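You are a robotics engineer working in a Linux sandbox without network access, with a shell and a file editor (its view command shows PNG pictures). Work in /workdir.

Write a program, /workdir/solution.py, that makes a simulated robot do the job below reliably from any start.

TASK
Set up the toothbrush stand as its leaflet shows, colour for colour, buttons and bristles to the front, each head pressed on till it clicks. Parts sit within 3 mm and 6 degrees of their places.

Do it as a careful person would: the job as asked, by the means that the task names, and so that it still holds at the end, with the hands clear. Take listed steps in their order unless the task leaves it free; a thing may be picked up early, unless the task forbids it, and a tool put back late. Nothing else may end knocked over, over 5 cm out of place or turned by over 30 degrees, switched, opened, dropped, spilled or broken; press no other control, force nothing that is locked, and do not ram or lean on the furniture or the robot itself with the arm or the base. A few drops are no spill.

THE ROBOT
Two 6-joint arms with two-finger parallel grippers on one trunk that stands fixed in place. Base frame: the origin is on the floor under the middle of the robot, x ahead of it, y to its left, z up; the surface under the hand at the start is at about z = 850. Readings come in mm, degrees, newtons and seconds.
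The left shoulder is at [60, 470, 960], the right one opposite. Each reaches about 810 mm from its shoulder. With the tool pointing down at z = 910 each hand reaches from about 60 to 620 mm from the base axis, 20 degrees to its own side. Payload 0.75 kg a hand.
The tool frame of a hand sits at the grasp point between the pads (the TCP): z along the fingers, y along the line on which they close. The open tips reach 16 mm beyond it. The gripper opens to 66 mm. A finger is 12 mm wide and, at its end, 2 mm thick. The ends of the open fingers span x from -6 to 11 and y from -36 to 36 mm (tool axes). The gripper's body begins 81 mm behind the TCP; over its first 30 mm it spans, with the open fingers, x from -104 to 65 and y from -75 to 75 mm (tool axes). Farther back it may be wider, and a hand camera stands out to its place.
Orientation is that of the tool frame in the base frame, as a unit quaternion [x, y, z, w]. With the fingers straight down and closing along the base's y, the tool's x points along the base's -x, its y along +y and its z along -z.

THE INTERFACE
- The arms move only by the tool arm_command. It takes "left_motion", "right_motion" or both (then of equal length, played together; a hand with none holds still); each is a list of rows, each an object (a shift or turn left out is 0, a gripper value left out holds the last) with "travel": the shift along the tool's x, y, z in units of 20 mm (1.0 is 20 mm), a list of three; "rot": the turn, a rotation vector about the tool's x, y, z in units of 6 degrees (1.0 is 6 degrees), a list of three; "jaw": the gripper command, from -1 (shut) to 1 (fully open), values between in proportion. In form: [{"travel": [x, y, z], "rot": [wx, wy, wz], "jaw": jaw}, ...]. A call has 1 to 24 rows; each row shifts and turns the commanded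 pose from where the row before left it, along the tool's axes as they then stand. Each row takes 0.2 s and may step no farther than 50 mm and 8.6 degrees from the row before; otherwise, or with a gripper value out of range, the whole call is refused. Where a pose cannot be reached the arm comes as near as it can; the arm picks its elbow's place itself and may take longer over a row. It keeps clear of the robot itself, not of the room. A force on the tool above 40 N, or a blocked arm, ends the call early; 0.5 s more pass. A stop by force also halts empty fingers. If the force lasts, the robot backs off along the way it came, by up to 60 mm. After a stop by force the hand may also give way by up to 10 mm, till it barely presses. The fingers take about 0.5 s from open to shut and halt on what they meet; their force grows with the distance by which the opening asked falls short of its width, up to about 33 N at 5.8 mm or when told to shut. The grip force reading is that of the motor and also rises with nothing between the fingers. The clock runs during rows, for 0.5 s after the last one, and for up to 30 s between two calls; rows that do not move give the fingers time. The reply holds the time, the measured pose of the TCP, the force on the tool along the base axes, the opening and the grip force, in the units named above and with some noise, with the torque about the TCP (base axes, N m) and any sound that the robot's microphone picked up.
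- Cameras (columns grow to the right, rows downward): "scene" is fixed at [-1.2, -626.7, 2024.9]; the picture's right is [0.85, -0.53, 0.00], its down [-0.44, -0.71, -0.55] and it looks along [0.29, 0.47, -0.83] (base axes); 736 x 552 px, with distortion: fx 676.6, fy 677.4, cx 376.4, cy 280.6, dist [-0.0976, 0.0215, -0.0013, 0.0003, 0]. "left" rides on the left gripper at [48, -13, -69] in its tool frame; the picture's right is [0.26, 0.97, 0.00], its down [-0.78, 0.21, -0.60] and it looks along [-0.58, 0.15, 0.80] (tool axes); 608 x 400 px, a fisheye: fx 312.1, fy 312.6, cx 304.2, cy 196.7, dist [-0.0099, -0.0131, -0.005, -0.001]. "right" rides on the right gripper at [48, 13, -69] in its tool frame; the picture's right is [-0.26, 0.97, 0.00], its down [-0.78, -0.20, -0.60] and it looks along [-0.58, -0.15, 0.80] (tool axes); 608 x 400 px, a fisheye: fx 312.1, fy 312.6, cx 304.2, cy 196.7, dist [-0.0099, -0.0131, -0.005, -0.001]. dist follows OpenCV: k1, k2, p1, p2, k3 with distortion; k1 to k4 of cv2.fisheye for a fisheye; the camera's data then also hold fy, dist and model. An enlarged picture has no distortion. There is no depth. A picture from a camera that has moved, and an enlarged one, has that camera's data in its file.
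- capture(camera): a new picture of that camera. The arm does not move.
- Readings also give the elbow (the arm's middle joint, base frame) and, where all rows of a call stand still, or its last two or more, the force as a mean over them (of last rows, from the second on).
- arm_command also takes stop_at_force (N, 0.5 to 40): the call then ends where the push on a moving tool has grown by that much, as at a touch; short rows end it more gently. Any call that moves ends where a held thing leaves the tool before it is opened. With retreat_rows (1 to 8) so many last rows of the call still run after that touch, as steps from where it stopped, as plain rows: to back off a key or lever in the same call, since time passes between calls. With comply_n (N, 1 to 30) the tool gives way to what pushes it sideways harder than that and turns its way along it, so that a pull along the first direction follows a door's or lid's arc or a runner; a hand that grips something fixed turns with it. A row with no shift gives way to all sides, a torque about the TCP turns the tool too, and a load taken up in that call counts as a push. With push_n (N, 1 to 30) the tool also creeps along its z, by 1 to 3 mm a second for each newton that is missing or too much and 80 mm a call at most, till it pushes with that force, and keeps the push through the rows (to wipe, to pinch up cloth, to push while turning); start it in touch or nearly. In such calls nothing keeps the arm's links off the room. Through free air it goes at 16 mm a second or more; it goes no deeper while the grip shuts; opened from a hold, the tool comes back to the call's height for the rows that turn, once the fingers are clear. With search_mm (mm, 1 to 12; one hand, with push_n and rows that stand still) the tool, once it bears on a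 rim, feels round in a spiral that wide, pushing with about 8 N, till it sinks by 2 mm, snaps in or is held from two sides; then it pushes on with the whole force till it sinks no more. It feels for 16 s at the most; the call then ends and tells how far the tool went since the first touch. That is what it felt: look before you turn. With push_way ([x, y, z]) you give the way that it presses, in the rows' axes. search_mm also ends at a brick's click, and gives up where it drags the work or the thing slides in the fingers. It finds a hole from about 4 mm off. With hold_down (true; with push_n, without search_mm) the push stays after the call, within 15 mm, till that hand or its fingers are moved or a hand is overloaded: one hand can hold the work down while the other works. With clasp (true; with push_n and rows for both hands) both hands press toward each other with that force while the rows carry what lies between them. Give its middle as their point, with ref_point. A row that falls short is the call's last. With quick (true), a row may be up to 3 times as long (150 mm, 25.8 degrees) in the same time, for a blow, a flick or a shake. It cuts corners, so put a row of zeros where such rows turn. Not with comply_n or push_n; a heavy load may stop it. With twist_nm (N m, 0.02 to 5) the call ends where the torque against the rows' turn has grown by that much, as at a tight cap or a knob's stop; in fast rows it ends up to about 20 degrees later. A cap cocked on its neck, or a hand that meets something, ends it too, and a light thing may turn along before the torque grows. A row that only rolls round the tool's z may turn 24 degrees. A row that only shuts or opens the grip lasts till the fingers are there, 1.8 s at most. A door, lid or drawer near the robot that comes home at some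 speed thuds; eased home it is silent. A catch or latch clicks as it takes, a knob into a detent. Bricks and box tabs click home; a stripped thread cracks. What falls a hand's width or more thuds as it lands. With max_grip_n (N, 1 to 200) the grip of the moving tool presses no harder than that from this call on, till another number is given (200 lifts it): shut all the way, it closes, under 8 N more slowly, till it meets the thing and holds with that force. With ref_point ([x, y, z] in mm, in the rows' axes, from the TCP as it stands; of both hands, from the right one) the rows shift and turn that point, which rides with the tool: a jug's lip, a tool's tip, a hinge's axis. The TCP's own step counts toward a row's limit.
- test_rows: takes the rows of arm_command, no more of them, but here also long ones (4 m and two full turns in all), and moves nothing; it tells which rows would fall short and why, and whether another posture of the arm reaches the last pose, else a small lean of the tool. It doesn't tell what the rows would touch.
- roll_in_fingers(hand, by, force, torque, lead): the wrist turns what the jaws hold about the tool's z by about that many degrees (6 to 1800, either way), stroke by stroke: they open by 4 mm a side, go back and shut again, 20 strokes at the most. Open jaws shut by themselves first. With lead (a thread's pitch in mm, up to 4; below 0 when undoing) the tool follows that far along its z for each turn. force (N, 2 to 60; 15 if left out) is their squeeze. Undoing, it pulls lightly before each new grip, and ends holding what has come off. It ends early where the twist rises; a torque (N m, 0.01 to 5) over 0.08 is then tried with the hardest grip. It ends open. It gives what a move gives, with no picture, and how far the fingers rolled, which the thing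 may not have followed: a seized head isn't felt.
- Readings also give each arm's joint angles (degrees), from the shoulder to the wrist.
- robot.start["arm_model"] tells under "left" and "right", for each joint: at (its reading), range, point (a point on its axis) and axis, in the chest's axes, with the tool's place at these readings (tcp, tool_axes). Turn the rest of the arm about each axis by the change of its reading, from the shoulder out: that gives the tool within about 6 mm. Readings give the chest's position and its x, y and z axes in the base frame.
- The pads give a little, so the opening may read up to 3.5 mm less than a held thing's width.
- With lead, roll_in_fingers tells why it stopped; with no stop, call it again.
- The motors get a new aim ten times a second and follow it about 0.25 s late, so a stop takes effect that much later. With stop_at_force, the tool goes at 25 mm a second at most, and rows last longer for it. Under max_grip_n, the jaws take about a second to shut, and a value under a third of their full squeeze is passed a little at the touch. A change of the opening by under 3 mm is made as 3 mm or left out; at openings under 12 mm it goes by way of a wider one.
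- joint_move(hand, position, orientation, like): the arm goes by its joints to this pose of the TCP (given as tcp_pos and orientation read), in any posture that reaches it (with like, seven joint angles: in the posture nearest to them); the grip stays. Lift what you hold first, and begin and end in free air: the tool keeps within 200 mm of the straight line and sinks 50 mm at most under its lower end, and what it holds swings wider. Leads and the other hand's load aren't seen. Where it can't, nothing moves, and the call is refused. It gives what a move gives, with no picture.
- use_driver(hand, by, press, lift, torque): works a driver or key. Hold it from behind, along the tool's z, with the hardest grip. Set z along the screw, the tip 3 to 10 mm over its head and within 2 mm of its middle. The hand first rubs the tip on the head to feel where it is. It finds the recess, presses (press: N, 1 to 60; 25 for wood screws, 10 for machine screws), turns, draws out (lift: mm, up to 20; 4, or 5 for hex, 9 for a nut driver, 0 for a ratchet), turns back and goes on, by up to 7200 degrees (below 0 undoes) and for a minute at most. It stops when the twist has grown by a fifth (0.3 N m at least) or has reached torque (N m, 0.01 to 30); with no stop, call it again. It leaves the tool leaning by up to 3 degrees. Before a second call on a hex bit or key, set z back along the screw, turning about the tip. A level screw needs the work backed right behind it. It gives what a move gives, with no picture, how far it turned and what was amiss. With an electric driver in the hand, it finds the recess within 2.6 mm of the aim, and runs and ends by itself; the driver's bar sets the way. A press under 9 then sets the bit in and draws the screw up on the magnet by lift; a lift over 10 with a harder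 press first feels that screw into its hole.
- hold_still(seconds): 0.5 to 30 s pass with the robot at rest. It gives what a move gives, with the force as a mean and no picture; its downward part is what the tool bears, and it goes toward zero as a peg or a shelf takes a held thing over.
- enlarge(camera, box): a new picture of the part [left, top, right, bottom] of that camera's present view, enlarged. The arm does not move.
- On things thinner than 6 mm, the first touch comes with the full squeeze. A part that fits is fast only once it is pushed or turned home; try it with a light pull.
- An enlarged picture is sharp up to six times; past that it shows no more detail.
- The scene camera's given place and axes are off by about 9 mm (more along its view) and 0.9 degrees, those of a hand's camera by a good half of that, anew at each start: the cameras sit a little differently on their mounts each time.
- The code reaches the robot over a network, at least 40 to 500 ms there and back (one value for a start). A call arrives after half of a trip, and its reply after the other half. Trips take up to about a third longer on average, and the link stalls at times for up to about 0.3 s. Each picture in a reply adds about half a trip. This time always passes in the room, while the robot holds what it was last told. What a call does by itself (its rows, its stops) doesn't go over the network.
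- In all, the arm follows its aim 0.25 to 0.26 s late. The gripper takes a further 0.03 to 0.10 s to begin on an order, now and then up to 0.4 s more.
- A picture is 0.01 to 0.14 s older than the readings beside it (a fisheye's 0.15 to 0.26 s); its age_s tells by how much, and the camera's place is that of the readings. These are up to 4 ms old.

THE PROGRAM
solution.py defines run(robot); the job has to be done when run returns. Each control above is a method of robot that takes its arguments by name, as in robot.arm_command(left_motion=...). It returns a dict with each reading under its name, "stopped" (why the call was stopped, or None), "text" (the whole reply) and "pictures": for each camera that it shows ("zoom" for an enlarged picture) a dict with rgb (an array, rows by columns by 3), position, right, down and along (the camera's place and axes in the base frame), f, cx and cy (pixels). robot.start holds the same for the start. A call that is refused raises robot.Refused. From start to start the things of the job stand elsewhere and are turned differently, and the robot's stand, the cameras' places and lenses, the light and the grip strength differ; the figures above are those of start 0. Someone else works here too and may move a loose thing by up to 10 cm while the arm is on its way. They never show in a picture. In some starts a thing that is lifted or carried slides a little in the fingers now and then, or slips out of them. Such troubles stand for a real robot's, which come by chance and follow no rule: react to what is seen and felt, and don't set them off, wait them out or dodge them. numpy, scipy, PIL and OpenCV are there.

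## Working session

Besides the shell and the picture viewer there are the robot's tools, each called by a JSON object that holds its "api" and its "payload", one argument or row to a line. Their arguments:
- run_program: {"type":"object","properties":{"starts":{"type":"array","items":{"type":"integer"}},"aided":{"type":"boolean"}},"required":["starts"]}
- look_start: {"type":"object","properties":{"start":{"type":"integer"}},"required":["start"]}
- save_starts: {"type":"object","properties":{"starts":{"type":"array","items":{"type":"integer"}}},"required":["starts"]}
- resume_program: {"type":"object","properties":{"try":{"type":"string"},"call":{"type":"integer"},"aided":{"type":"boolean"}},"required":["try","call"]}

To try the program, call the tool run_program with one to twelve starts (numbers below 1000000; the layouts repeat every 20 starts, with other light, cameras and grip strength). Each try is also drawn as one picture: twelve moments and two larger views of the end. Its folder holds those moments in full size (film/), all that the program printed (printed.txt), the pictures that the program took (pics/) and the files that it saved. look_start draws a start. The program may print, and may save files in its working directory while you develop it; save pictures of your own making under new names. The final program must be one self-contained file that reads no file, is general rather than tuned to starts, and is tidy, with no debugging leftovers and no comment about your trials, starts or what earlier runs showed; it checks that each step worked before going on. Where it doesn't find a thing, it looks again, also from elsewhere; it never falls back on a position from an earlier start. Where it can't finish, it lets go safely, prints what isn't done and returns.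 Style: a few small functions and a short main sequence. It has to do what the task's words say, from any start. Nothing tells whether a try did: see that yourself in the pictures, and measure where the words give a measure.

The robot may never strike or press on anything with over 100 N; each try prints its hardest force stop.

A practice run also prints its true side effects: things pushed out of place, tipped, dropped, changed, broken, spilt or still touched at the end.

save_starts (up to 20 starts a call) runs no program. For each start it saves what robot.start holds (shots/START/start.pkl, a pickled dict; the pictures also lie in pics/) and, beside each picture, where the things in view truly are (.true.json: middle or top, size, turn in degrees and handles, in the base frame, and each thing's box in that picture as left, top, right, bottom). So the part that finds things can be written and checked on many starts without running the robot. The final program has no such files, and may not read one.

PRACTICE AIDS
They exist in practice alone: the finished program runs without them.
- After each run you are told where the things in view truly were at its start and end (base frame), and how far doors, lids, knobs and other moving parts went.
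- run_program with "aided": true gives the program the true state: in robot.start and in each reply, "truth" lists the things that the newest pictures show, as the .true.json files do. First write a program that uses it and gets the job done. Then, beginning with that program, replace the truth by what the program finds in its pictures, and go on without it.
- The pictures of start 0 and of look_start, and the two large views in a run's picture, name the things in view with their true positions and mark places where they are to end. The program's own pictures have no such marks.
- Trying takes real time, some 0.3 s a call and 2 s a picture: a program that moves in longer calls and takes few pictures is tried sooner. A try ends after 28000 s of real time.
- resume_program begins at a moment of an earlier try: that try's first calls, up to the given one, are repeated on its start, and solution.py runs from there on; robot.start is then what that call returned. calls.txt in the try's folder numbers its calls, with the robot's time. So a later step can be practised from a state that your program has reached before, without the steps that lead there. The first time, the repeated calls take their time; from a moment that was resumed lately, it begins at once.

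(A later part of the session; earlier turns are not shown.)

View /workdir/tmp/m.png

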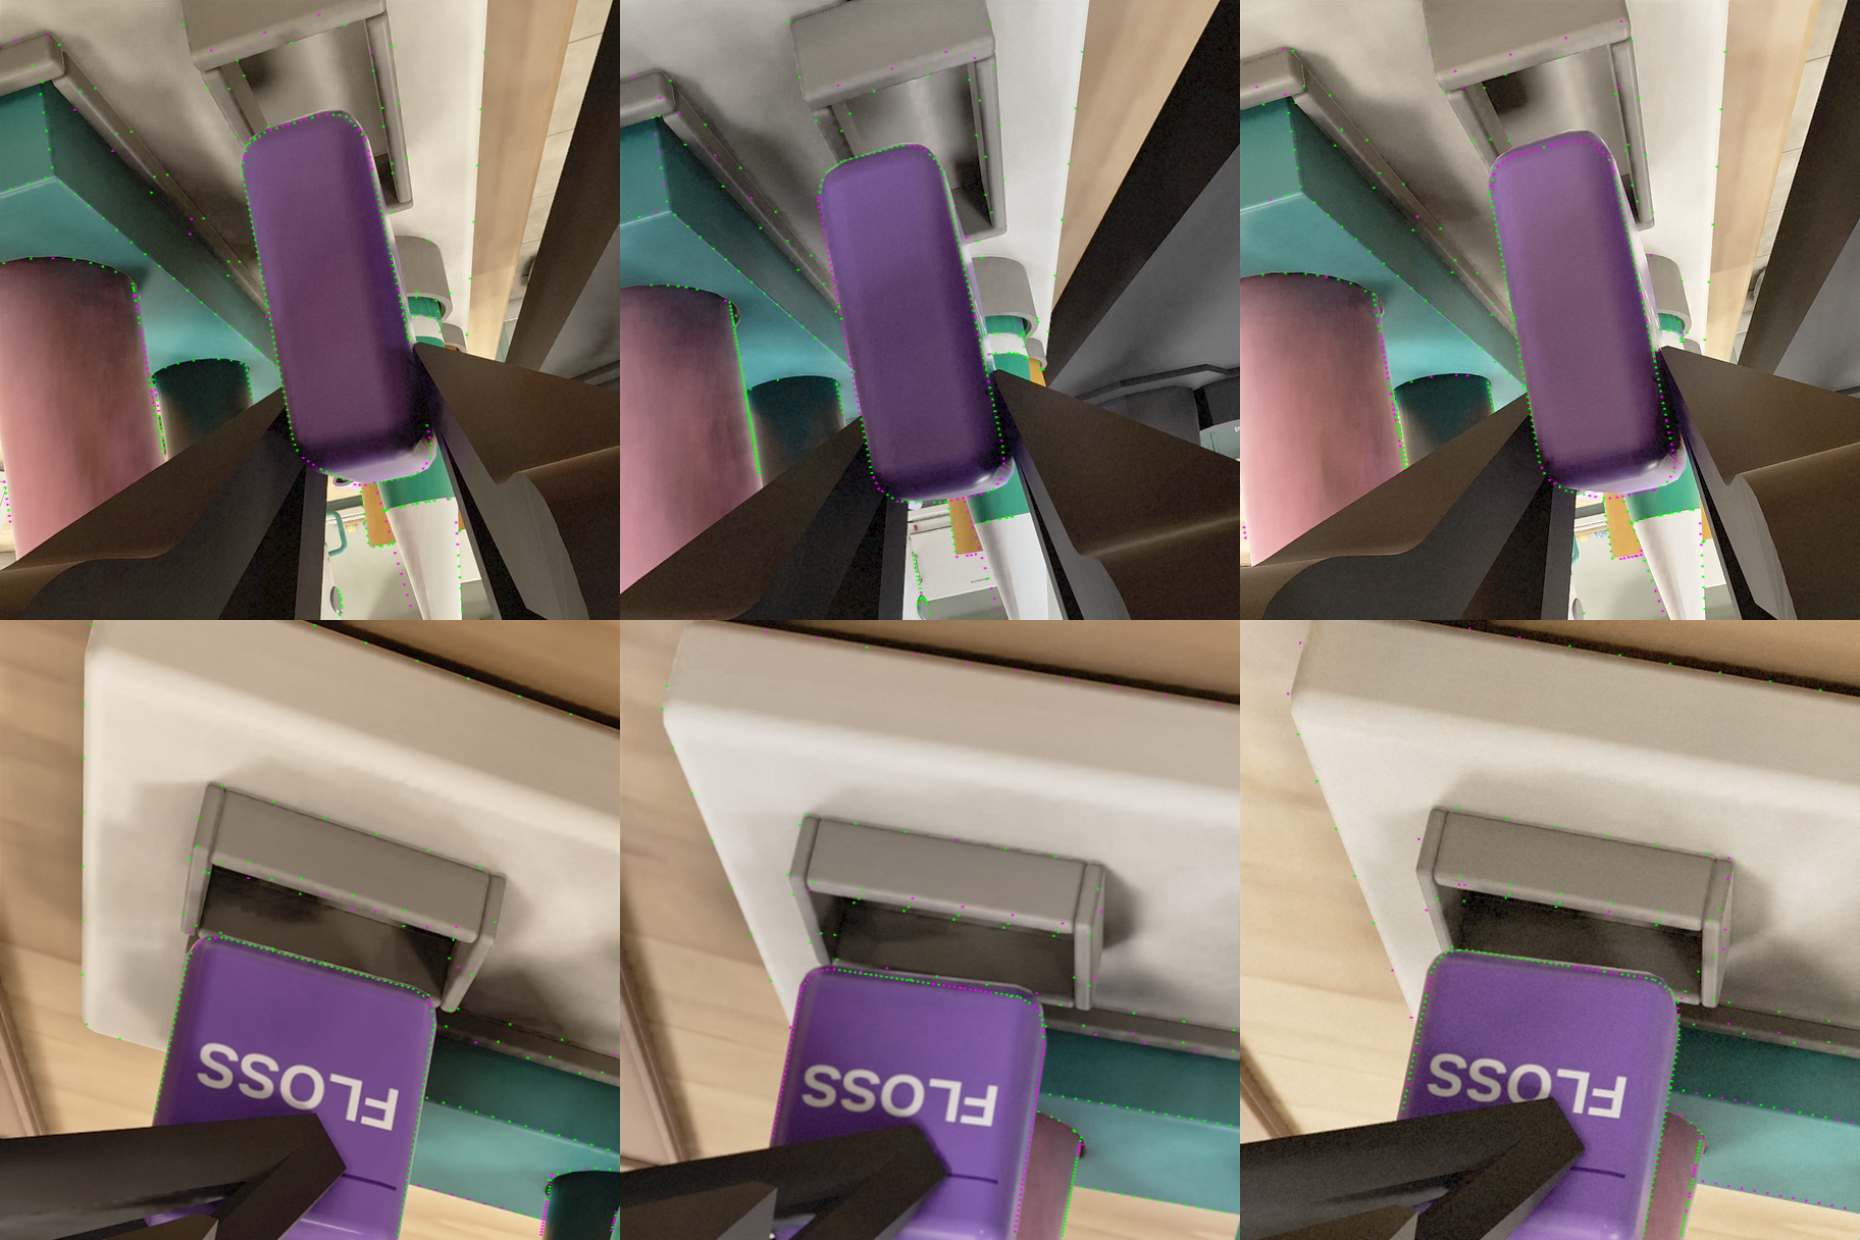

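```bash
cd /workdir; wc -l src/*; cat src/_head.txt; cat src/a_geo.py src/b_solid.py src/c_parts.py
```

```text
      0 src/__pycache__
      5 src/_head.txt
     94 src/a_geo.py
    122 src/b_solid.py
     82 src/c_parts.py
    264 src/d_see.py
     93 src/e_arm.py
    325 src/f_world.py
    147 src/g_plan.py
     91 src/h_survey.py
    100 src/i_base.py
    330 src/j_pick.py
    160 src/k_main.py
   1813 total
"""Set up the toothbrush stand as its leaflet shows.

The hands' cameras fit models of the parts to their pictures; one Kalman filter holds the parts' poses and the arms' errors.
The base is turned to face the robot, then each part is gripped by one hand and lowered into its seat while the other watches.
"""
import contextlib
import functools
import itertools

import cv2
import numpy as np
from scipy.linalg import block_diag
from scipy.spatial import ConvexHull
from scipy.spatial.transform import Rotation

DEG = np.pi / 180
UP = np.array([0.0, 0.0, 1.0])
TABLE, TRAY = 850.0, 855.0


# ---------------------------------------------------------------- poses

def rot(vector):
    return cv2.Rodrigues(np.asarray(vector, float))[0]


def ry(a):
    c, s = np.cos(a), np.sin(a)
    return np.array([[c, 0, s], [0, 1, 0], [-s, 0, c]])


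def rz(a):
    c, s = np.cos(a), np.sin(a)
    return np.array([[c, -s, 0], [s, c, 0], [0, 0, 1]])


def rotvec(T):
    return Rotation.from_matrix(T[:3, :3]).as_rotvec()


def pose(R=np.eye(3), p=(0, 0, 0)):
    T = np.eye(4)
    T[:3, :3], T[:3, 3] = R, p
    return T


def shift(x=0.0, y=0.0, z=0.0):
    return pose(p=(x, y, z))


def inv(T):
    return pose(T[:3, :3].T, -T[:3, :3].T @ T[:3, 3])


def apply(T, points):
    return np.asarray(points, float) @ T[:3, :3].T + T[:3, 3]


def nudged(T, d):
    """T shifted by d[:3] and turned by d[3:], both in its own axes."""
    return T @ pose(rot(d[3:]), d[:3])


def offset(A, B):
    """The nudge that takes A to B."""
    D = inv(A) @ B
    return np.r_[D[:3, 3], rotvec(D)]


def adjoint(T):
    """The matrix that restates a nudge of the frame T in the axes that T is given in."""
    R = T[:3, :3]
    return np.block([[R, np.cross(T[:3, 3], R.T).T], [np.zeros((3, 3)), R]])


def doubt(mm, degrees):
    return np.r_[np.broadcast_to(mm, 3), np.broadcast_to(degrees, 3) * DEG]


def root(cov):
    values, vectors = np.linalg.eigh(cov)
    return vectors * np.sqrt(values.clip(1e-14))


def norm(v):
    return np.linalg.norm(v, axis=-1)


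def wrap(angle, period=2 * np.pi):
    return (angle + period / 2) % period - period / 2


def heading(v):
    return np.arctan2(v[1], v[0])


def lean(T):
    return np.arccos(np.clip(T[2, 2], -1, 1))

from a_geo import *  # DEV

# ---------------------------------------------------------------- solids

TONES = {  # log brightness, red against green, blue against yellow
    "teal": (4.72, -0.46, 0.17), "white": (5.22, 0.07, -0.13), "cream": (5.35, 0.05, -0.11), "grey": (4.95, 0.08, -0.15),
    "steel": (4.9, 0.1, -0.18), "black": (3.98, 0.13, -0.18), "yellow": (4.98, 0.19, -0.89), "pink": (5.0, 0.38, -0.17),
    "green": (4.58, -0.39, -0.35), "blue": (4.5, -0.24, 0.48), "slate": (4.8, -0.21, 0.14), "orange": (4.85, 0.39, -0.97),
    "mint": (4.45, -0.52, -0.04), "purple": (4.62, 0.32, 0.27), "button": (4.7, 0.04, -0.06), "bristle": (4.9, -0.28, 0.3)}


class Solid:
    """The convex hull of some points, less any convex hollows. One without a colour only blocks and hides."""

    def __init__(self, points, colour="", holes=(), creases=True):
        self.points, self.colour = np.array(points, float), colour
        self.holes = [Solid(h, colour) for h in holes]
        hull = ConvexHull(self.points)
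        faces = hull.equations
        self.planes = np.unique(faces.round(6), axis=0)
        self.middle = (self.points.min(0) + self.points.max(0)) / 2
        self.radius = norm(self.points - self.middle).max()
        a, b = np.repeat(np.arange(len(faces)), 3), hull.neighbors.ravel()
        bend = (faces[a, :3] * faces[b, :3]).sum(1)
        real = (a < b) & (bend < 0.999999)
        self.ends = hull.simplices[:, [[1, 2], [2, 0], [0, 1]]].reshape(-1, 2)[real]
        self.sides = np.stack([faces[a[real]], faces[b[real]]], 1)
        self.sharp = (bend[real] < 0.6) & creases
        self.round = len(self.points) > 8 and np.allclose(np.cov(self.points[:, :2].T), self.points[:, 0] @ self.points[:, 0] / (len(self.points) - 1) * np.eye(2))
        self.facets, self.normals = self.points[hull.simplices], faces[:, :3]

    def skin(self, count):
        """Points spread over the surface, with their normals."""
        a, b, c = self.facets.transpose(1, 0, 2)
        area = np.cumsum(norm(np.cross(b - a, c - a)))
        i = np.searchsorted(area, (np.arange(count) + 0.5) / count * area[-1])
        mix = np.random.default_rng(0).dirichlet((1, 1, 1), count)
        return np.einsum("nk,nkj->nj", mix, self.facets[i]), self.normals[i]

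    def span(self, starts, rays, grow):
        """The stretch of each ray that lies in the hull."""
        gap = starts @ self.planes[:, :3].T + self.planes[:, 3] - grow
        rate = rays @ self.planes[:, :3].T + 1e-12
        t = -gap / rate
        return np.where(rate < 0, t, 0).max(1).clip(0), np.where(rate > 0, t, 1).min(1).clip(None, 1)

    def hides(self, starts, rays, grow):
        t = (((self.middle - starts) * rays).sum(1) / (rays * rays).sum(1)).clip(0, 1)
        hit = norm(starts + t[:, None] * rays - self.middle) < self.radius + grow
        if hit.any():
            starts, rays = starts[hit], rays[hit]
            enter, leave = self.span(starts, rays, grow)
            solid = leave > enter
            for hole in self.holes:
                first, last = hole.span(starts, rays, 0.05 - min(grow, 0))
                solid &= (first > enter) | (last < leave)
            hit[hit] = solid
        return hit

    def distance(self, points):
        gap = (points @ self.planes[:, :3].T + self.planes[:, 3]).max(-1)
        for hole in self.holes:
            walls = hole.planes[hole.planes[:, 2] < 0.9]
            gap = np.maximum(gap, 0.01 - (points @ walls[:, :3].T + walls[:, 3]).max(-1))
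        return gap


class Shape:
    """A rigid thing made of solids; error tells how far off a pose found by its outline may be."""

    def __init__(self, *solids, error=doubt(0.12, 0.1)):
        self.solids, self.error = solids, np.diag(error ** 2)
        self.points = np.vstack([s.points for s in solids])
        self.low, self.high = self.points.min(0), self.points.max(0)
        self.middle = (self.low + self.high) / 2
        self.radius = norm(self.points - self.middle).max()
        parts = [(s, 1) for s in solids] + [(h, -1) for s in solids for h in s.holes]
        self.ends = np.vstack([s.points[s.ends] for s, _ in parts])
        self.sides = np.vstack([s.sides for s, _ in parts])
        self.sharp = np.hstack([s.sharp for s, _ in parts])
        self.outer = np.hstack([np.full(len(s.ends), sign > 0) for s, sign in parts])
        self.round = np.hstack([np.full(len(s.ends), s.round) for s, _ in parts])
        self.painted = np.hstack([np.full(len(s.ends), s.colour != "") for s, _ in parts])
        self.tones = np.vstack([np.tile(TONES.get(s.colour, (0, 0, 0)), (len(s.ends), 1)) for s, _ in parts])

    def paint(self):
        """Points on the open surface, with their normals and tones."""
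        parts = []
        for solid in filter(lambda s: s.colour, self.solids):
            points, normals = solid.skin(200)
            free = np.flatnonzero(self.distance(points) > -0.005)
            free = free[solid.distance(points[free]) < 0.005]
            free = free[np.linspace(0, len(free) - 1, 40 if solid is self.solids[0] else 10).astype(int)]
            parts.append((points[free], normals[free], np.tile(TONES[solid.colour], (len(free), 1))))
        return [np.vstack(p) for p in zip(*parts)]

    def hides(self, points, eye, grow=-0.12):
        hidden = np.zeros(len(points), bool)
        for solid in self.solids:
            hidden |= solid.hides(points, eye - points, grow)
        return hidden

    def distance(self, points):
        return np.min([s.distance(points) for s in self.solids], 0)


def lathe(*profile, at=(0, 0), n=36):
    """Points of a turned body; the profile lists (radius, height)."""
    a = np.arange(n) * 2 * np.pi / n
    return np.vstack([np.c_[at[0] + r * np.cos(a), at[1] + r * np.sin(a), np.full(n, z)] for r, z in profile])


def block(x, y, z0, z1, at=(0, 0), fillet=0.0):
    """Points of a box with half sizes x and y."""
    signs = np.array(list(itertools.product((-1, 1), repeat=3)))
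    corners = signs * (np.array([x, y, (z1 - z0) / 2]) - fillet) + (*at, (z0 + z1) / 2)
    if not fillet:
        return corners
    arc = np.array([v for v in itertools.product(range(4), repeat=3) if sum(v) == 3])
    return (corners[:, None] + fillet * signs[:, None] * arc / norm(arc)[:, None]).reshape(-1, 3)

from b_solid import *  # DEV

# ---------------------------------------------------------------- the kit (mm; z up from the foot, front towards -y)

def turned(colour, *profile, **options):
    return Solid(lathe(*profile, **options), colour, creases=False)


def sleeve(colour, inner, outer, z0, z1, at=(0, 0)):
    return Solid(lathe((outer, z0), (outer, z1), at=at), colour, [lathe((inner, z0), (inner, z1), at=at)])


def fence(x, y, wall, z1, at):
    return Solid(block(x + wall, y + wall, DECK, z1, at), "grey", [block(x, y, DECK, z1, at)])


def oval(x, y, z):
    return lathe((1, z)) * (x, y, 1)


def handle_shape(colour):
    button = [(x, -y, z) for x, z, _ in lathe((5.05, 0), at=(0, 98), n=20) for y in (np.sqrt(14 ** 2 - x ** 2), 14.7)]
    return Shape(Solid(lathe((13, 0), (13.9, 0.9), (13.9, 123.5), (11, 136)), colour),
                 turned(colour, (6.45, 136), (6.45, 144.1), (5.55, 145)),
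                 turned("steel", (2.15, 145), (2.15, 164.3), (1.55, 164.9), n=16),
                 Solid(button, "button", creases=False))


def finger(side, rear):
    """The end of a finger, or all of it, when the jaws are shut."""
    sections = [(16.5, -2.6, 7.2, 0, 1.6), (-30, -19.4, 16.1, 4.6, 22.5)]
    if rear:
        sections = [(-27, -18.8, 16, 4, 21.7), (-45, -27, 27, 5.5, 26), (-55, -30, 28, 6, 26), (-78, -24, 21, 6, 26)]
    return np.array([(x, side * y, z) for z, x0, x1, y0, y1 in sections for x in (x0, x1) for y in (y0, y1)])


@functools.lru_cache(8)
def jaws_shape(width):
    return Shape(*[Solid(finger(side, rear) + (0, side * width / 2, 0), "" if rear else "black", creases=False)
                   for side in (1, -1) for rear in (False, True)])


BOXES = [((-38, -76, -100), (20, 76, -71), 12), ((10, -25, -108), (34, 25, -86), 10), ((30, -22, -92), (65, 22, -69), 9),
         ((-104, -22, -140), (-40, 22, -90), 14), ((-38, -40, -135), (20, 40, -100), 16), ((-32, -32, -225), (32, 32, -135), 24)]
PALM = Shape(*[Solid(list(itertools.product(*zip(low, high)))) for low, high, _ in BOXES])
DECK = 22.0
ROW, CUP_AT, TUBE_AT, FLOSS_AT = (0, 27.9), (-78, -28.9), (0, -30), (75, -30)
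BASE = Shape(Solid(block(120, 60, 1.8, DECK, fillet=4.3), "cream", creases=False),
             fence(96.05, 23.1, 2.75, 26.3, ROW), fence(22.1, 10.1, 2.65, 33.4, FLOSS_AT),
             sleeve("grey", 25, 28, DECK, 29.7, CUP_AT), sleeve("grey", 16.6, 19.8, DECK, 37.5, TUBE_AT),
             *[turned("grey", (3.95, DECK), (3.95, 28.5), (3.15, 29.3), at=(x, ROW[1]), n=20) for x in (-65, 0, 65)])
BAR = Shape(Solid(block(95, 22, 0, 18), "teal", [lathe((14.45, 0), (14.45, 18), at=(x, 0)) for x in (-65, 0, 65)]))
HEAD = Shape(turned("white", (7.65, 0), (7.65, 20.9), (4.05, 36)), turned("white", (3.65, 36), (3.65, 57), n=20),
             Solid(block(6.1, 3.1, 54.8, 76, (0, 0.55), 2.5), "white", creases=False),
             Solid(block(4.8, 4.5, 57.1, 74.3, (0, -6.5)), "white", creases=False),
             Solid(block(1.6, 4.6, 56.9, 74.5, (0, -6.6)), "bristle", creases=False), error=doubt(0.12, (0.1, 0.1, 3)))
BLUE_TUFTS = np.array([(x, y, z) for x in (-1.2, 0, 1.2)
                       for y, z in [(-11.25, z) for z in np.linspace(58.8, 73.3, 5)] + [(y, 74.55) for y in (-4, -7, -10)]])
COVER = Shape(Solid(block(10.3, 10.3, 0, 23.7), "slate", creases=False))
CUP = Shape(Solid(lathe((24, 0), (28, 80), n=48), "orange", [lathe((21.3, 3), (25.2, 80), n=48)]))
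TUBE = Shape(turned("mint", (16, 0), (16, 19.1)), Solid(oval(15.4, 15.4, 19.1).tolist() + oval(15.4, 15.4, 24.9).tolist(), "white"),
             Solid(np.vstack([oval(15.4, 15.4, 24.9), oval(19.7, 9.8, 69.2)]), "mint"),
             Solid(np.vstack([oval(19.7, 9.8, 69.2), oval(23.6, 0.8, 124)]), "white"))
FLOSS = Shape(Solid(block(20.9, 9, 0, 48, fillet=4.9), "purple", creases=False))
COLLAR = Shape(Solid(lathe((19, 0), (19, 19), n=12)))
LEAFLET = Shape(Solid([(x, y, z) for x, z in ((0, 0), (0, 10), (110, 330), (200, 330), (200, 0)) for y in (-240, 240)]))


class Kind:
    """A sort of part: its shape, the turn after which it looks the same (0 if any), how many turns a search tries,
    and how well its edges and colours have to show for a find."""

    def __init__(self, shape, period, tries, edges, colour, level=TABLE + 4):
        self.shape, self.period, self.tries = shape, period * DEG, tries
        self.edges, self.colour, self.level = edges, colour, level


KINDS = {"base": Kind(BASE, 360, 48, 0.62, 0.4, TABLE), "bar": Kind(BAR, 180, 15, 0.72, 0.35),
         "cup": Kind(CUP, 0, 1, 0.7, 0.25), "tube": Kind(TUBE, 180, 6, 0.68, 0.3), "floss": Kind(FLOSS, 180, 6, 0.7, 0.45),
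         "cover": Kind(COVER, 90, 3, 0.76, 0.48), "head": Kind(HEAD, 360, 6, 0.67, 0.55),
         **{f"{c} handle": Kind(handle_shape(c), 360, 1, 0.55, 0.6) for c in ("white", "black", "pink")},
         **{f"{c} ring": Kind(Shape(sleeve(c, 6.75, 11, 0, 8.8)), 0, 1, 0.68, 0.16, TABLE + 10) for c in ("blue", "yellow", "green")}}wc: src/__pycache__: Is a directory
```

```bash
cd /workdir; cat src/d_see.py src/e_arm.py
```

```text
from c_parts import *  # DEV

# ---------------------------------------------------------------- pictures

OPPONENTS = np.float32([[0.3, 0.9, -0.45], [0.5, -0.9, -0.45], [0.2, 0, 0.9]])


def likeness(tones, wanted):
    return 1 / (1 + ((((tones - wanted) / (0.3, 0.09, 0.09)) ** 2).sum(-1) / 6) ** 2)


class Picture:
    """A picture with its lens, and the edges in it."""

    def __init__(self, data):
        self.rgb = data["rgb"]
        self.place = pose(np.array([data["right"], data["down"], data["along"]]).T, data["position"])
        self.place[:3, :3] = rot(rotvec(self.place))
        self.fisheye, self.dist = data.get("model") == "fisheye", data.get("dist")
        self.focal = np.array([data["f"], data.get("fy", data["f"])])
        self.centre = np.array([data["cx"], data["cy"]])
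        self.size = np.array(self.rgb.shape[1::-1])
        self.light = self.rgb.astype(np.float32) + 30
        self.tones = np.log(self.light) @ OPPONENTS
        self.smooth = cv2.GaussianBlur(self.tones, (0, 0), 0.7)
        self.cache = {}

    def project(self, points):
        """Pixels of points given in the camera's axes."""
        xy, z = points[..., :2], points[..., 2:]
        if not self.fisheye:
            return self.centre + self.focal * xy / np.maximum(z, 1e-3)
        r = norm(xy)[..., None] + 1e-9
        t = np.arctan2(r, z)
        return self.centre + self.focal * xy / r * t * np.polyval([*self.dist[::-1], 1], np.minimum(t, 1.2) ** 2)

    def holds(self, pixels, margin=3):
        inside = ((pixels > margin) & (pixels < self.size - 1 - margin)).all(-1)
        if self.fisheye:
            inside &= norm((pixels - self.centre) / self.focal) < 0.97
        return inside

    def tones_at(self, pixels):
        u, v = np.moveaxis((pixels + 0.5).clip(0, self.size - 1).astype(int), -1, 0)
        return self.smooth[v, u]

    def match(self, pixels, tones):
        return likeness(self.tones_at(pixels), tones)

    def edge_maps(self, level):
        """Edge strength across each of eight directions, spread over 2 ** level pixels."""
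        if level not in self.cache:
            step = 2 ** max(level - 1, 0)
            tones = self.tones if level < 2 else cv2.GaussianBlur(self.tones, (0, 0), step / 3)[::step, ::step]
            gx, gy = (cv2.Sobel(tones, -1, i, 1 - i, scale=1 / 8) for i in (1, 0))
            xx, xy, yy = (cv2.transform(a * b, np.ones((1, 3))) for a, b in ((gx, gx), (gx, gy), (gy, gy)))
            maps = []
            for a in np.arange(8) * np.pi / 8:
                c, s = np.float32([np.cos(a), np.sin(a)])
                across = c * c * xx + 2 * c * s * xy + s * s * yy
                strength = across / (xx + yy + 0.03 ** 2) * (across / (xx + yy + 1e-9)) ** 2
                if level:
                    strength = cv2.dilate(strength, np.ones((3, 3), np.uint8))
                maps.append(cv2.GaussianBlur(strength, (0, 0), 1.0 if level else 0.7))
            self.cache[level] = np.array(maps), step
        return self.cache[level]

    def profiles(self, pixels, normals, reach):
        """The light along each normal, in half-pixel steps."""
        steps = np.arange(-2 * reach, 2 * reach + 1) / 2
        light = 0
        for side in (-1.5, 0, 1.5):
            at = (pixels + side * normals[:, ::-1] * (1, -1))[:, None] + steps[:, None] * normals[:, None]
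            light = light + cv2.remap(self.light, at.astype(np.float32), None, cv2.INTER_CUBIC, borderMode=cv2.BORDER_REPLICATE) / 3
        return steps, light.clip(20)


class Outline:
    """Points on the edges of a shape that a picture should show, with the shape at T in the camera's axes."""

    def __init__(self, shape, T, picture, screens=(), count=500):
        eye = inv(T)[:3, 3]
        facing = shape.sides[..., :3] @ eye + shape.sides[..., 3] > 0
        rim = (facing[:, 0] != facing[:, 1]) & shape.outer
        edges = np.flatnonzero((rim | shape.sharp & (facing[:, 0] | ~shape.outer)) & shape.painted)
        a, b = shape.ends[edges, 0], shape.ends[edges, 1]
        pieces = np.ceil(norm(b - a) / 8).astype(int)
        part = np.arange(pieces.sum()) - np.repeat(np.cumsum(pieces) - pieces, pieces)
        edges, way = np.repeat(edges, pieces), np.repeat((b - a) / pieces[:, None], pieces, 0)
        a = np.repeat(a, pieces, 0) + way * part[:, None]
        ua, ub = picture.project(apply(T, a)), picture.project(apply(T, a + way))
        near = picture.holds(ua, -20) & picture.holds(ub, -20) | picture.holds((ua + ub) / 2)
        length = norm(ub - ua) * near
        run = np.cumsum(length)
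        self.spacing = max(run[-1] / count, 1.5)
        at = np.arange(self.spacing / 2, run[-1], self.spacing)
        i = np.searchsorted(run, at)
        points = a[i] + way[i] * (1 - (run[i] - at) / length[i])[:, None]
        bare = ~shape.hides(points, eye)
        seen = bare & in_sight(points, T, picture, screens)
        self.share = seen.sum() / max(bare.sum(), 1) * (norm(way) @ near) / norm(way).sum()
        self.picture, self.points, self.edge = picture, points[seen], edges[i[seen]]
        self.way = way[i[seen]] / norm(way[i[seen]])[:, None]
        self.out = shape.sides[self.edge, :, :3].sum(1)
        self.rim, self.tones, self.round = rim[self.edge], shape.tones[self.edge], shape.round[self.edge]
        self.place(T)

    def place(self, T):
        """Pixels, outward normals and how the pixels move with a nudge of the shape."""
        near = self.picture.project(apply(T, self.points[:, None] + 0.01 * np.eye(4, 3, -1)))
        self.pixels, slope = near[:, 0], (near[:, 1:] - near[:, :1]).transpose(0, 2, 1) / 0.01
        self.motion = np.concatenate([slope, np.cross(self.points[:, None], slope)], 2)
        self.motion[self.round, :, 5] = 0
        along, out = (np.einsum("nij,nj->ni", slope, v) for v in (self.way, self.out))
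        normals = along[:, ::-1] * (1, -1) / (norm(along)[:, None] + 1e-9)
        self.normals = normals * np.where((normals * out).sum(1) < 0, -1, 1)[:, None]
        self.rate = np.einsum("ni,nij->nj", self.normals, self.motion)

    def scores(self, nudges, level):
        """How well the outline lies on edges, with its own colours inside, after each nudge."""
        maps, step = self.picture.edge_maps(level)
        some = slice(None, None, len(self.points) // 100 + 1)
        at = self.pixels[some] + np.tensordot(nudges, self.motion[some], (1, 2))
        u, v = np.moveaxis((at / step + 0.5).clip(0, np.array(maps.shape[:0:-1]) - 1).astype(int), -1, 0)
        way = np.round(heading(self.normals[some].T) * 8 / np.pi).astype(int) % 8
        inner = at[:, ::3] - (2 + step / 2) * self.normals[some][::3]
        return maps[way, v, u].mean(1) + 0.3 * self.picture.match(inner, self.tones[some][::3]).mean(1)

    def misses(self, sigma):
        """Distance along each normal to the likeliest edge, and the trust in it."""
        steps, light = self.picture.profiles(self.pixels, self.normals, int(np.ceil(2.5 * sigma)) + 2)
        strength = norm((light[:, 2:] - light[:, :-2]) / light.mean(1, keepdims=True) @ OPPONENTS)
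        left, mid, right, steps = strength[:, 2:-4], strength[:, 3:-3], strength[:, 4:-2], steps[4:-4]
        match = likeness(np.log(light[:, :-8]) @ OPPONENTS, self.tones[:, None])
        worth = (mid >= left) * (mid > right) * mid / (mid + 0.06) * np.exp(-0.5 * (steps / sigma) ** 2)
        worth *= np.where(self.rim[:, None], 0.4 + 0.6 * match, 1)
        n, k = np.arange(len(mid)), worth.argmax(1)
        left, mid, right = left[n, k], mid[n, k], right[n, k]
        miss = steps[k] + 0.25 * ((left - right) / (left - 2 * mid + right - 1e-9)).clip(-1, 1)
        return miss, (worth[n, k] > 0) * mid ** 4 / (mid ** 4 + 0.05 ** 4)


def search(shape, T, L, picture, screens):
    """Coarse to fine search for the nudge L z that lays the outline best on the picture's edges."""
    z, spread, rng = np.zeros(6), np.eye(6) * 1.4, np.random.default_rng(0)
    for _ in range(6):
        outline = Outline(shape, nudged(T, L @ z), picture, screens, 250)
        if len(outline.points) < 15:
            break
        reach = np.sqrt(((outline.motion @ L @ spread) ** 2).sum((1, 2)).mean())
        if reach < 1.5:
            break
        level = int(np.clip(np.log2(reach / 2.5) + 0.5, 0, 4))
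        steps = np.vstack([np.zeros(6), rng.standard_normal((800, 6)) @ spread.T])
        merit = outline.scores(steps @ L.T, level) - 0.002 * ((z + steps) ** 2).sum(1)
        best = steps[np.argsort(-merit)[:12]]
        z = z + best[0]
        spread = root(0.5 * (best - best[0]).T @ (best - best[0]) / 11 + 0.08 * spread @ spread.T)
    return z


def in_sight(points, T, picture, screens):
    """Which points of a thing at T lie in the picture and behind none of the screens."""
    seen = picture.holds(picture.project(apply(T, points)))
    for other, S, grow in screens:
        if seen.any():
            seen[seen] = ~other.hides(apply(inv(S) @ T, points[seen]), inv(S)[:3, 3], grow)
    return seen


def colouring(shape, T, picture, screens):
    """How well the picture shows the colours of a shape's faces."""
    (points, normals, tones), eye = shape.paint, inv(T)[:3, 3]
    facing = (((eye - points) * normals).sum(1) / norm(eye - points)).clip(0)
    weights = facing * ~shape.hides(points, eye) * in_sight(points, T, picture, screens)
    return (weights @ picture.match(picture.project(apply(T, points)), tones) + 0.25) / (weights.sum() + 0.5)


class Fit:
    """The pose of a shape near T that best explains a picture; T is doubtful by the covariance cov.

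    A seventh unknown lets the outline swell or shrink a little, so that a part's width says little about its distance.
    """

    def __init__(self, shape, T, cov, picture, screens):
        self.T, self.length, self.share, self.edges, self.colour = T, 0, 0, 0, 0
        self.error = shape.error
        L = root(cov + self.error)
        z = search(shape, T, L, picture, screens)
        scale = picture.focal[0] / norm(apply(T, shape.middle))
        for n, sigma in enumerate((2.5, 1.8, 1.3, 1.0, 1.0)):
            if n in (0, 3):
                outline = Outline(shape, nudged(T, L @ z), picture, screens)
                if len(outline.points) < 15:
                    return
            outline.place(nudged(T, L @ z))
            miss, trust = outline.misses(sigma)
            A, step = np.c_[outline.rate @ L, (0.15 + 0.18 * scale) * outline.rim], np.zeros(7)
            unit = min(outline.spacing / 20, 40 / len(miss)) / (0.35 ** 2 + (0.1 * scale) ** 2)
            for _ in range(3):
                weight = unit * trust / (1 + ((miss - A @ step) / (0.7 * sigma + 0.05 * scale)) ** 2) ** 2
                step = np.linalg.solve(A.T @ (weight[:, None] * A) + np.eye(7), A.T @ (weight * miss) - np.r_[z, 0])
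            before, z = z, z + step[:6]
        rate = np.c_[outline.rate, A[:, 6]]
        sums = rate.T @ (weight[:, None] * np.c_[rate, miss + A[:, :6] @ before])
        sums = sums[:6] - np.outer(sums[:6, 6], sums[6]) / (sums[6, 6] + 1)
        self.information, self.pull = sums[:, :6], sums[:, 7]
        self.surprise, self.T, self.length, self.share = norm(z), nudged(T, L @ z), len(miss) * outline.spacing, outline.share
        self.edges = (trust * (np.abs(miss - A @ step) < 0.8 + 0.1 * scale)).mean()
        self.colour = colouring(shape, self.T, picture, screens)


def turn_score(shape, T, picture, screens):
    """How well a picture shows those features of a shape that tell its turn."""
    outline, scale = Outline(shape, T, picture, screens), picture.focal[0] / norm(apply(T, shape.middle))
    miss, trust = outline.misses(1 + 0.3 * scale) if len(outline.points) else np.zeros((2, 0))
    score = (trust * np.exp(-(miss / (0.7 + 0.3 * scale)) ** 2) - 0.3)[~outline.round].sum() * outline.spacing / scale
    if shape is HEAD:
        seen = ~shape.hides(BLUE_TUFTS, inv(T)[:3, 3]) & in_sight(BLUE_TUFTS, T, picture, screens)
        blue = (picture.tones_at(picture.project(apply(T, BLUE_TUFTS))) @ (0, -1, 1) / 0.3).clip(0, 1)
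        score += 2 * (blue - 0.4) @ seen
    return score


def sightings(shape, rests, spots, picture, camera):
    """Scores and poses of a shape in one of its rests, shifted to one of the spots; only where its colour shows."""
    body = shape.solids[0]
    probe = body.middle + lathe((0.37 * np.ptp(body.points, axis=0)[:2].min(), 0), n=5)
    for rest in rests:
        pixels = picture.project(apply(inv(camera), spots[:, None] + apply(rest, probe)))
        tinted = spots[(picture.match(pixels, TONES[body.colour]) * picture.holds(pixels)).mean(1) > 0.3]
        cells, members = np.unique((tinted / 60).round(), axis=0, return_inverse=True)
        for k in range(len(cells)):
            near = tinted[members == k]
            outline = Outline(shape, inv(camera) @ shift(*near.mean(0)) @ rest, picture, count=100)
            if outline.share > 0.5 and len(outline.points) > 15:
                scores = outline.scores(np.c_[(near - near.mean(0)) @ rest[:3, :3], 0 * near], 1)
                yield scores.max(), shift(*near[scores.argmax()]) @ rest


def edge_sightings(shape, rests, spots, picture, camera):
    """The same by edges, for a flat thing; the picture is first redrawn as if it looked straight down."""
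    down, f = pose(np.diag([1.0, -1, -1]), camera[:3, 3]), (camera[2, 3] - TABLE) / 2.2
    v, u = np.mgrid[-190:190, -190:190]
    at = picture.project(apply(inv(camera) @ down, np.dstack([u, v, 0 * u + f]))).astype(np.float32)
    plan = Picture({"rgb": cv2.remap(picture.rgb, at, None, cv2.INTER_LINEAR), "f": f, "cx": 190, "cy": 190,
                    **dict(zip(("right", "down", "along", "position"), down[:3].T))})
    spots = spots[picture.holds(picture.project(apply(inv(camera), spots + TABLE * UP)))]
    below = camera[:3, 3] * (1, 1, 0)
    for rest in rests if len(spots) else []:
        outline = Outline(shape, inv(down) @ shift(*below) @ rest, plan)
        scores = outline.scores(np.c_[(spots - below) @ rest[:3, :3], 0 * spots], 1)
        yield scores.max(), shift(*spots[scores.argmax()]) @ rest


def likeliest(sightings, points, count):
    """The best few poses that put the points in different places."""
    best = []
    for score, T in sorted(sightings, key=lambda s: -s[0]):
        if score < 0.15 or len(best) == count:
            break
        if all(norm(apply(T, points) - apply(other, points)).max() > 20 for other in best):
            best.append(T)
    return best
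from d_see import *  # DEV

# ---------------------------------------------------------------- the arms

UPPER, CROOK, FOREARM, HAND = np.hypot(300, 59.55), np.arctan2(59.55, 300), 300.0, 199.8
LOWEST, HIGHEST = np.array([[-170, -95, 24, -165, 10, -170], [170, 64, 165, 165, 120, 170]]) * DEG
FRICTION = np.array([0.3, 0.62, 0.38, 0.1, 0.05, 0.35]) * DEG  # how far each joint trails its aim
STIFFNESS = np.array([130, 270, 230, 45, 70, 10]) * 1000.0  # N mm per radian
WEIGHTS = np.array([12.5, 9.2, 6.0])  # N, as borne at the elbow, the wrist and the middle of the hand


def aimed(p, azimuth, tilt):
    """The tool at p with level jaws, leaning from straight down towards the azimuth."""
    return pose(rz(azimuth) @ ry(np.pi - tilt), p)


def linkage(shoulder, q):
    """The tool's pose, and a point on each joint's axis with that axis."""
    waist = rz(q[0])
    elbow = shoulder + waist @ ry(q[1] + CROOK)[:, 2] * UPPER
    fore = waist @ ry(q[1] + q[2])
    wrist, rolled = elbow + fore[:, 2] * FOREARM, fore @ rz(q[3])
    R = rolled @ ry(q[4]) @ rz(q[5])
    axes = np.array([UP, waist[:, 1], waist[:, 1], fore[:, 2], rolled[:, 1], R[:, 2]])
    return pose(R, wrist + R[:, 2] * HAND), np.array([shoulder, shoulder, elbow, wrist, wrist, wrist]), axes


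def angles(shoulder, T, flip=1):
    """The joint angles for a pose of the tool; beyond reach the elbow comes out straight."""
    wrist = T[:3, 3] - HAND * T[:3, 2] - shoulder
    d, slope = norm(wrist), np.arctan2(norm(wrist[:2]), wrist[2])
    a, b = (np.arccos(np.clip((u * u + d * d - v * v) / (2 * u * d), -1, 1)) for u, v in ((UPPER, FOREARM), (FOREARM, UPPER)))
    M = (rz(heading(wrist)) @ ry(slope + b)).T @ T[:3, :3]
    return np.array([heading(wrist), slope - a - CROOK, a + b + CROOK, np.arctan2(flip * M[1, 2], flip * M[0, 2]),
                     flip * lean(M), np.arctan2(flip * M[2, 1], -flip * M[2, 0])])


class Motors:
    """One arm as its motors know it: what they read, and what they must be told to get somewhere."""

    def __init__(self, robot, hand):
        self.robot, self.hand, self.side = robot, hand, 1 if hand == "left" else -1
        self.shoulder = np.array([60.0, 470.0 * self.side, 960.0])
        self.bias, self.way = np.zeros(6), np.zeros(6)
        self.note(robot.start)
        self.aim = self.q - self.sag(self.q)

    def note(self, reply):
        reading = {key[len(self.hand) + 1:]: value for key, value in reply.items() if key.startswith(self.hand + "_")}
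        self.read = pose(Rotation.from_quat(reading["orientation"]).as_matrix(), reading["tcp_pos"])
        self.posture = reading["joint angles"]
        self.q = angles(self.shoulder, self.read, np.copysign(1, self.posture[5]))
        self.width, self.force = reading["gripper_width"], np.array(reading["force"])

    def place(self, q):
        return linkage(self.shoulder, q)[0]

    def sag(self, q):
        T, points, axes = linkage(self.shoulder, q)
        arms = np.array([points[2] - points[1], points[3] - points[2], 100 * T[:3, 2]]) * WEIGHTS[:, None]
        moments = np.cross(np.cumsum(arms[::-1], 0)[::-1], -UP)
        return (moments[[0, 0, 1, 2, 2, 2]] * axes).sum(1) / STIFFNESS

    def give(self, q, force, point):
        """How far the aim has to lie beyond q for the tool to push with a force at a point."""
        _, points, axes = linkage(self.shoulder, q)
        return np.cross(axes, point - points) @ force / STIFFNESS

    def aims(self, path, extra=0.0):
        """Aims that make the joints pass along a path against their sag and friction."""
        aims, last = [], self.q
        for q in path:
            self.way = np.clip((q - last) / (0.08 * DEG), -1, 1)
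            aims.append(q - self.sag(q) + self.bias + self.way * FRICTION)
            last = q
        return np.add(aims, extra)

    def rows(self, aims):
        """The rows of arm_command that lead through the aims."""
        rows = []
        for aim in aims:
            A, B = self.place(self.aim), self.place(aim)
            step = offset(A, B)
            n = int(max(norm(step[:3]) / 48, norm(step[3:]) / (8.4 * DEG))) + 1
            for k in range(n):
                travel = rot(step[3:] * k / n).T @ step[:3] / n
                rows.append({"travel": (travel / 20).tolist(), "rot": (step[3:] / n / (6 * DEG)).tolist()})
            self.aim = aim
        return rows

    def learn(self, goal):
        """Take in how far the joints that moved freely came to rest from the goal."""
        self.bias += np.where(np.abs(self.way) > 0.99, 0.4, 0.2) * (goal - self.q).clip(-0.6 * DEG, 0.6 * DEG)
```

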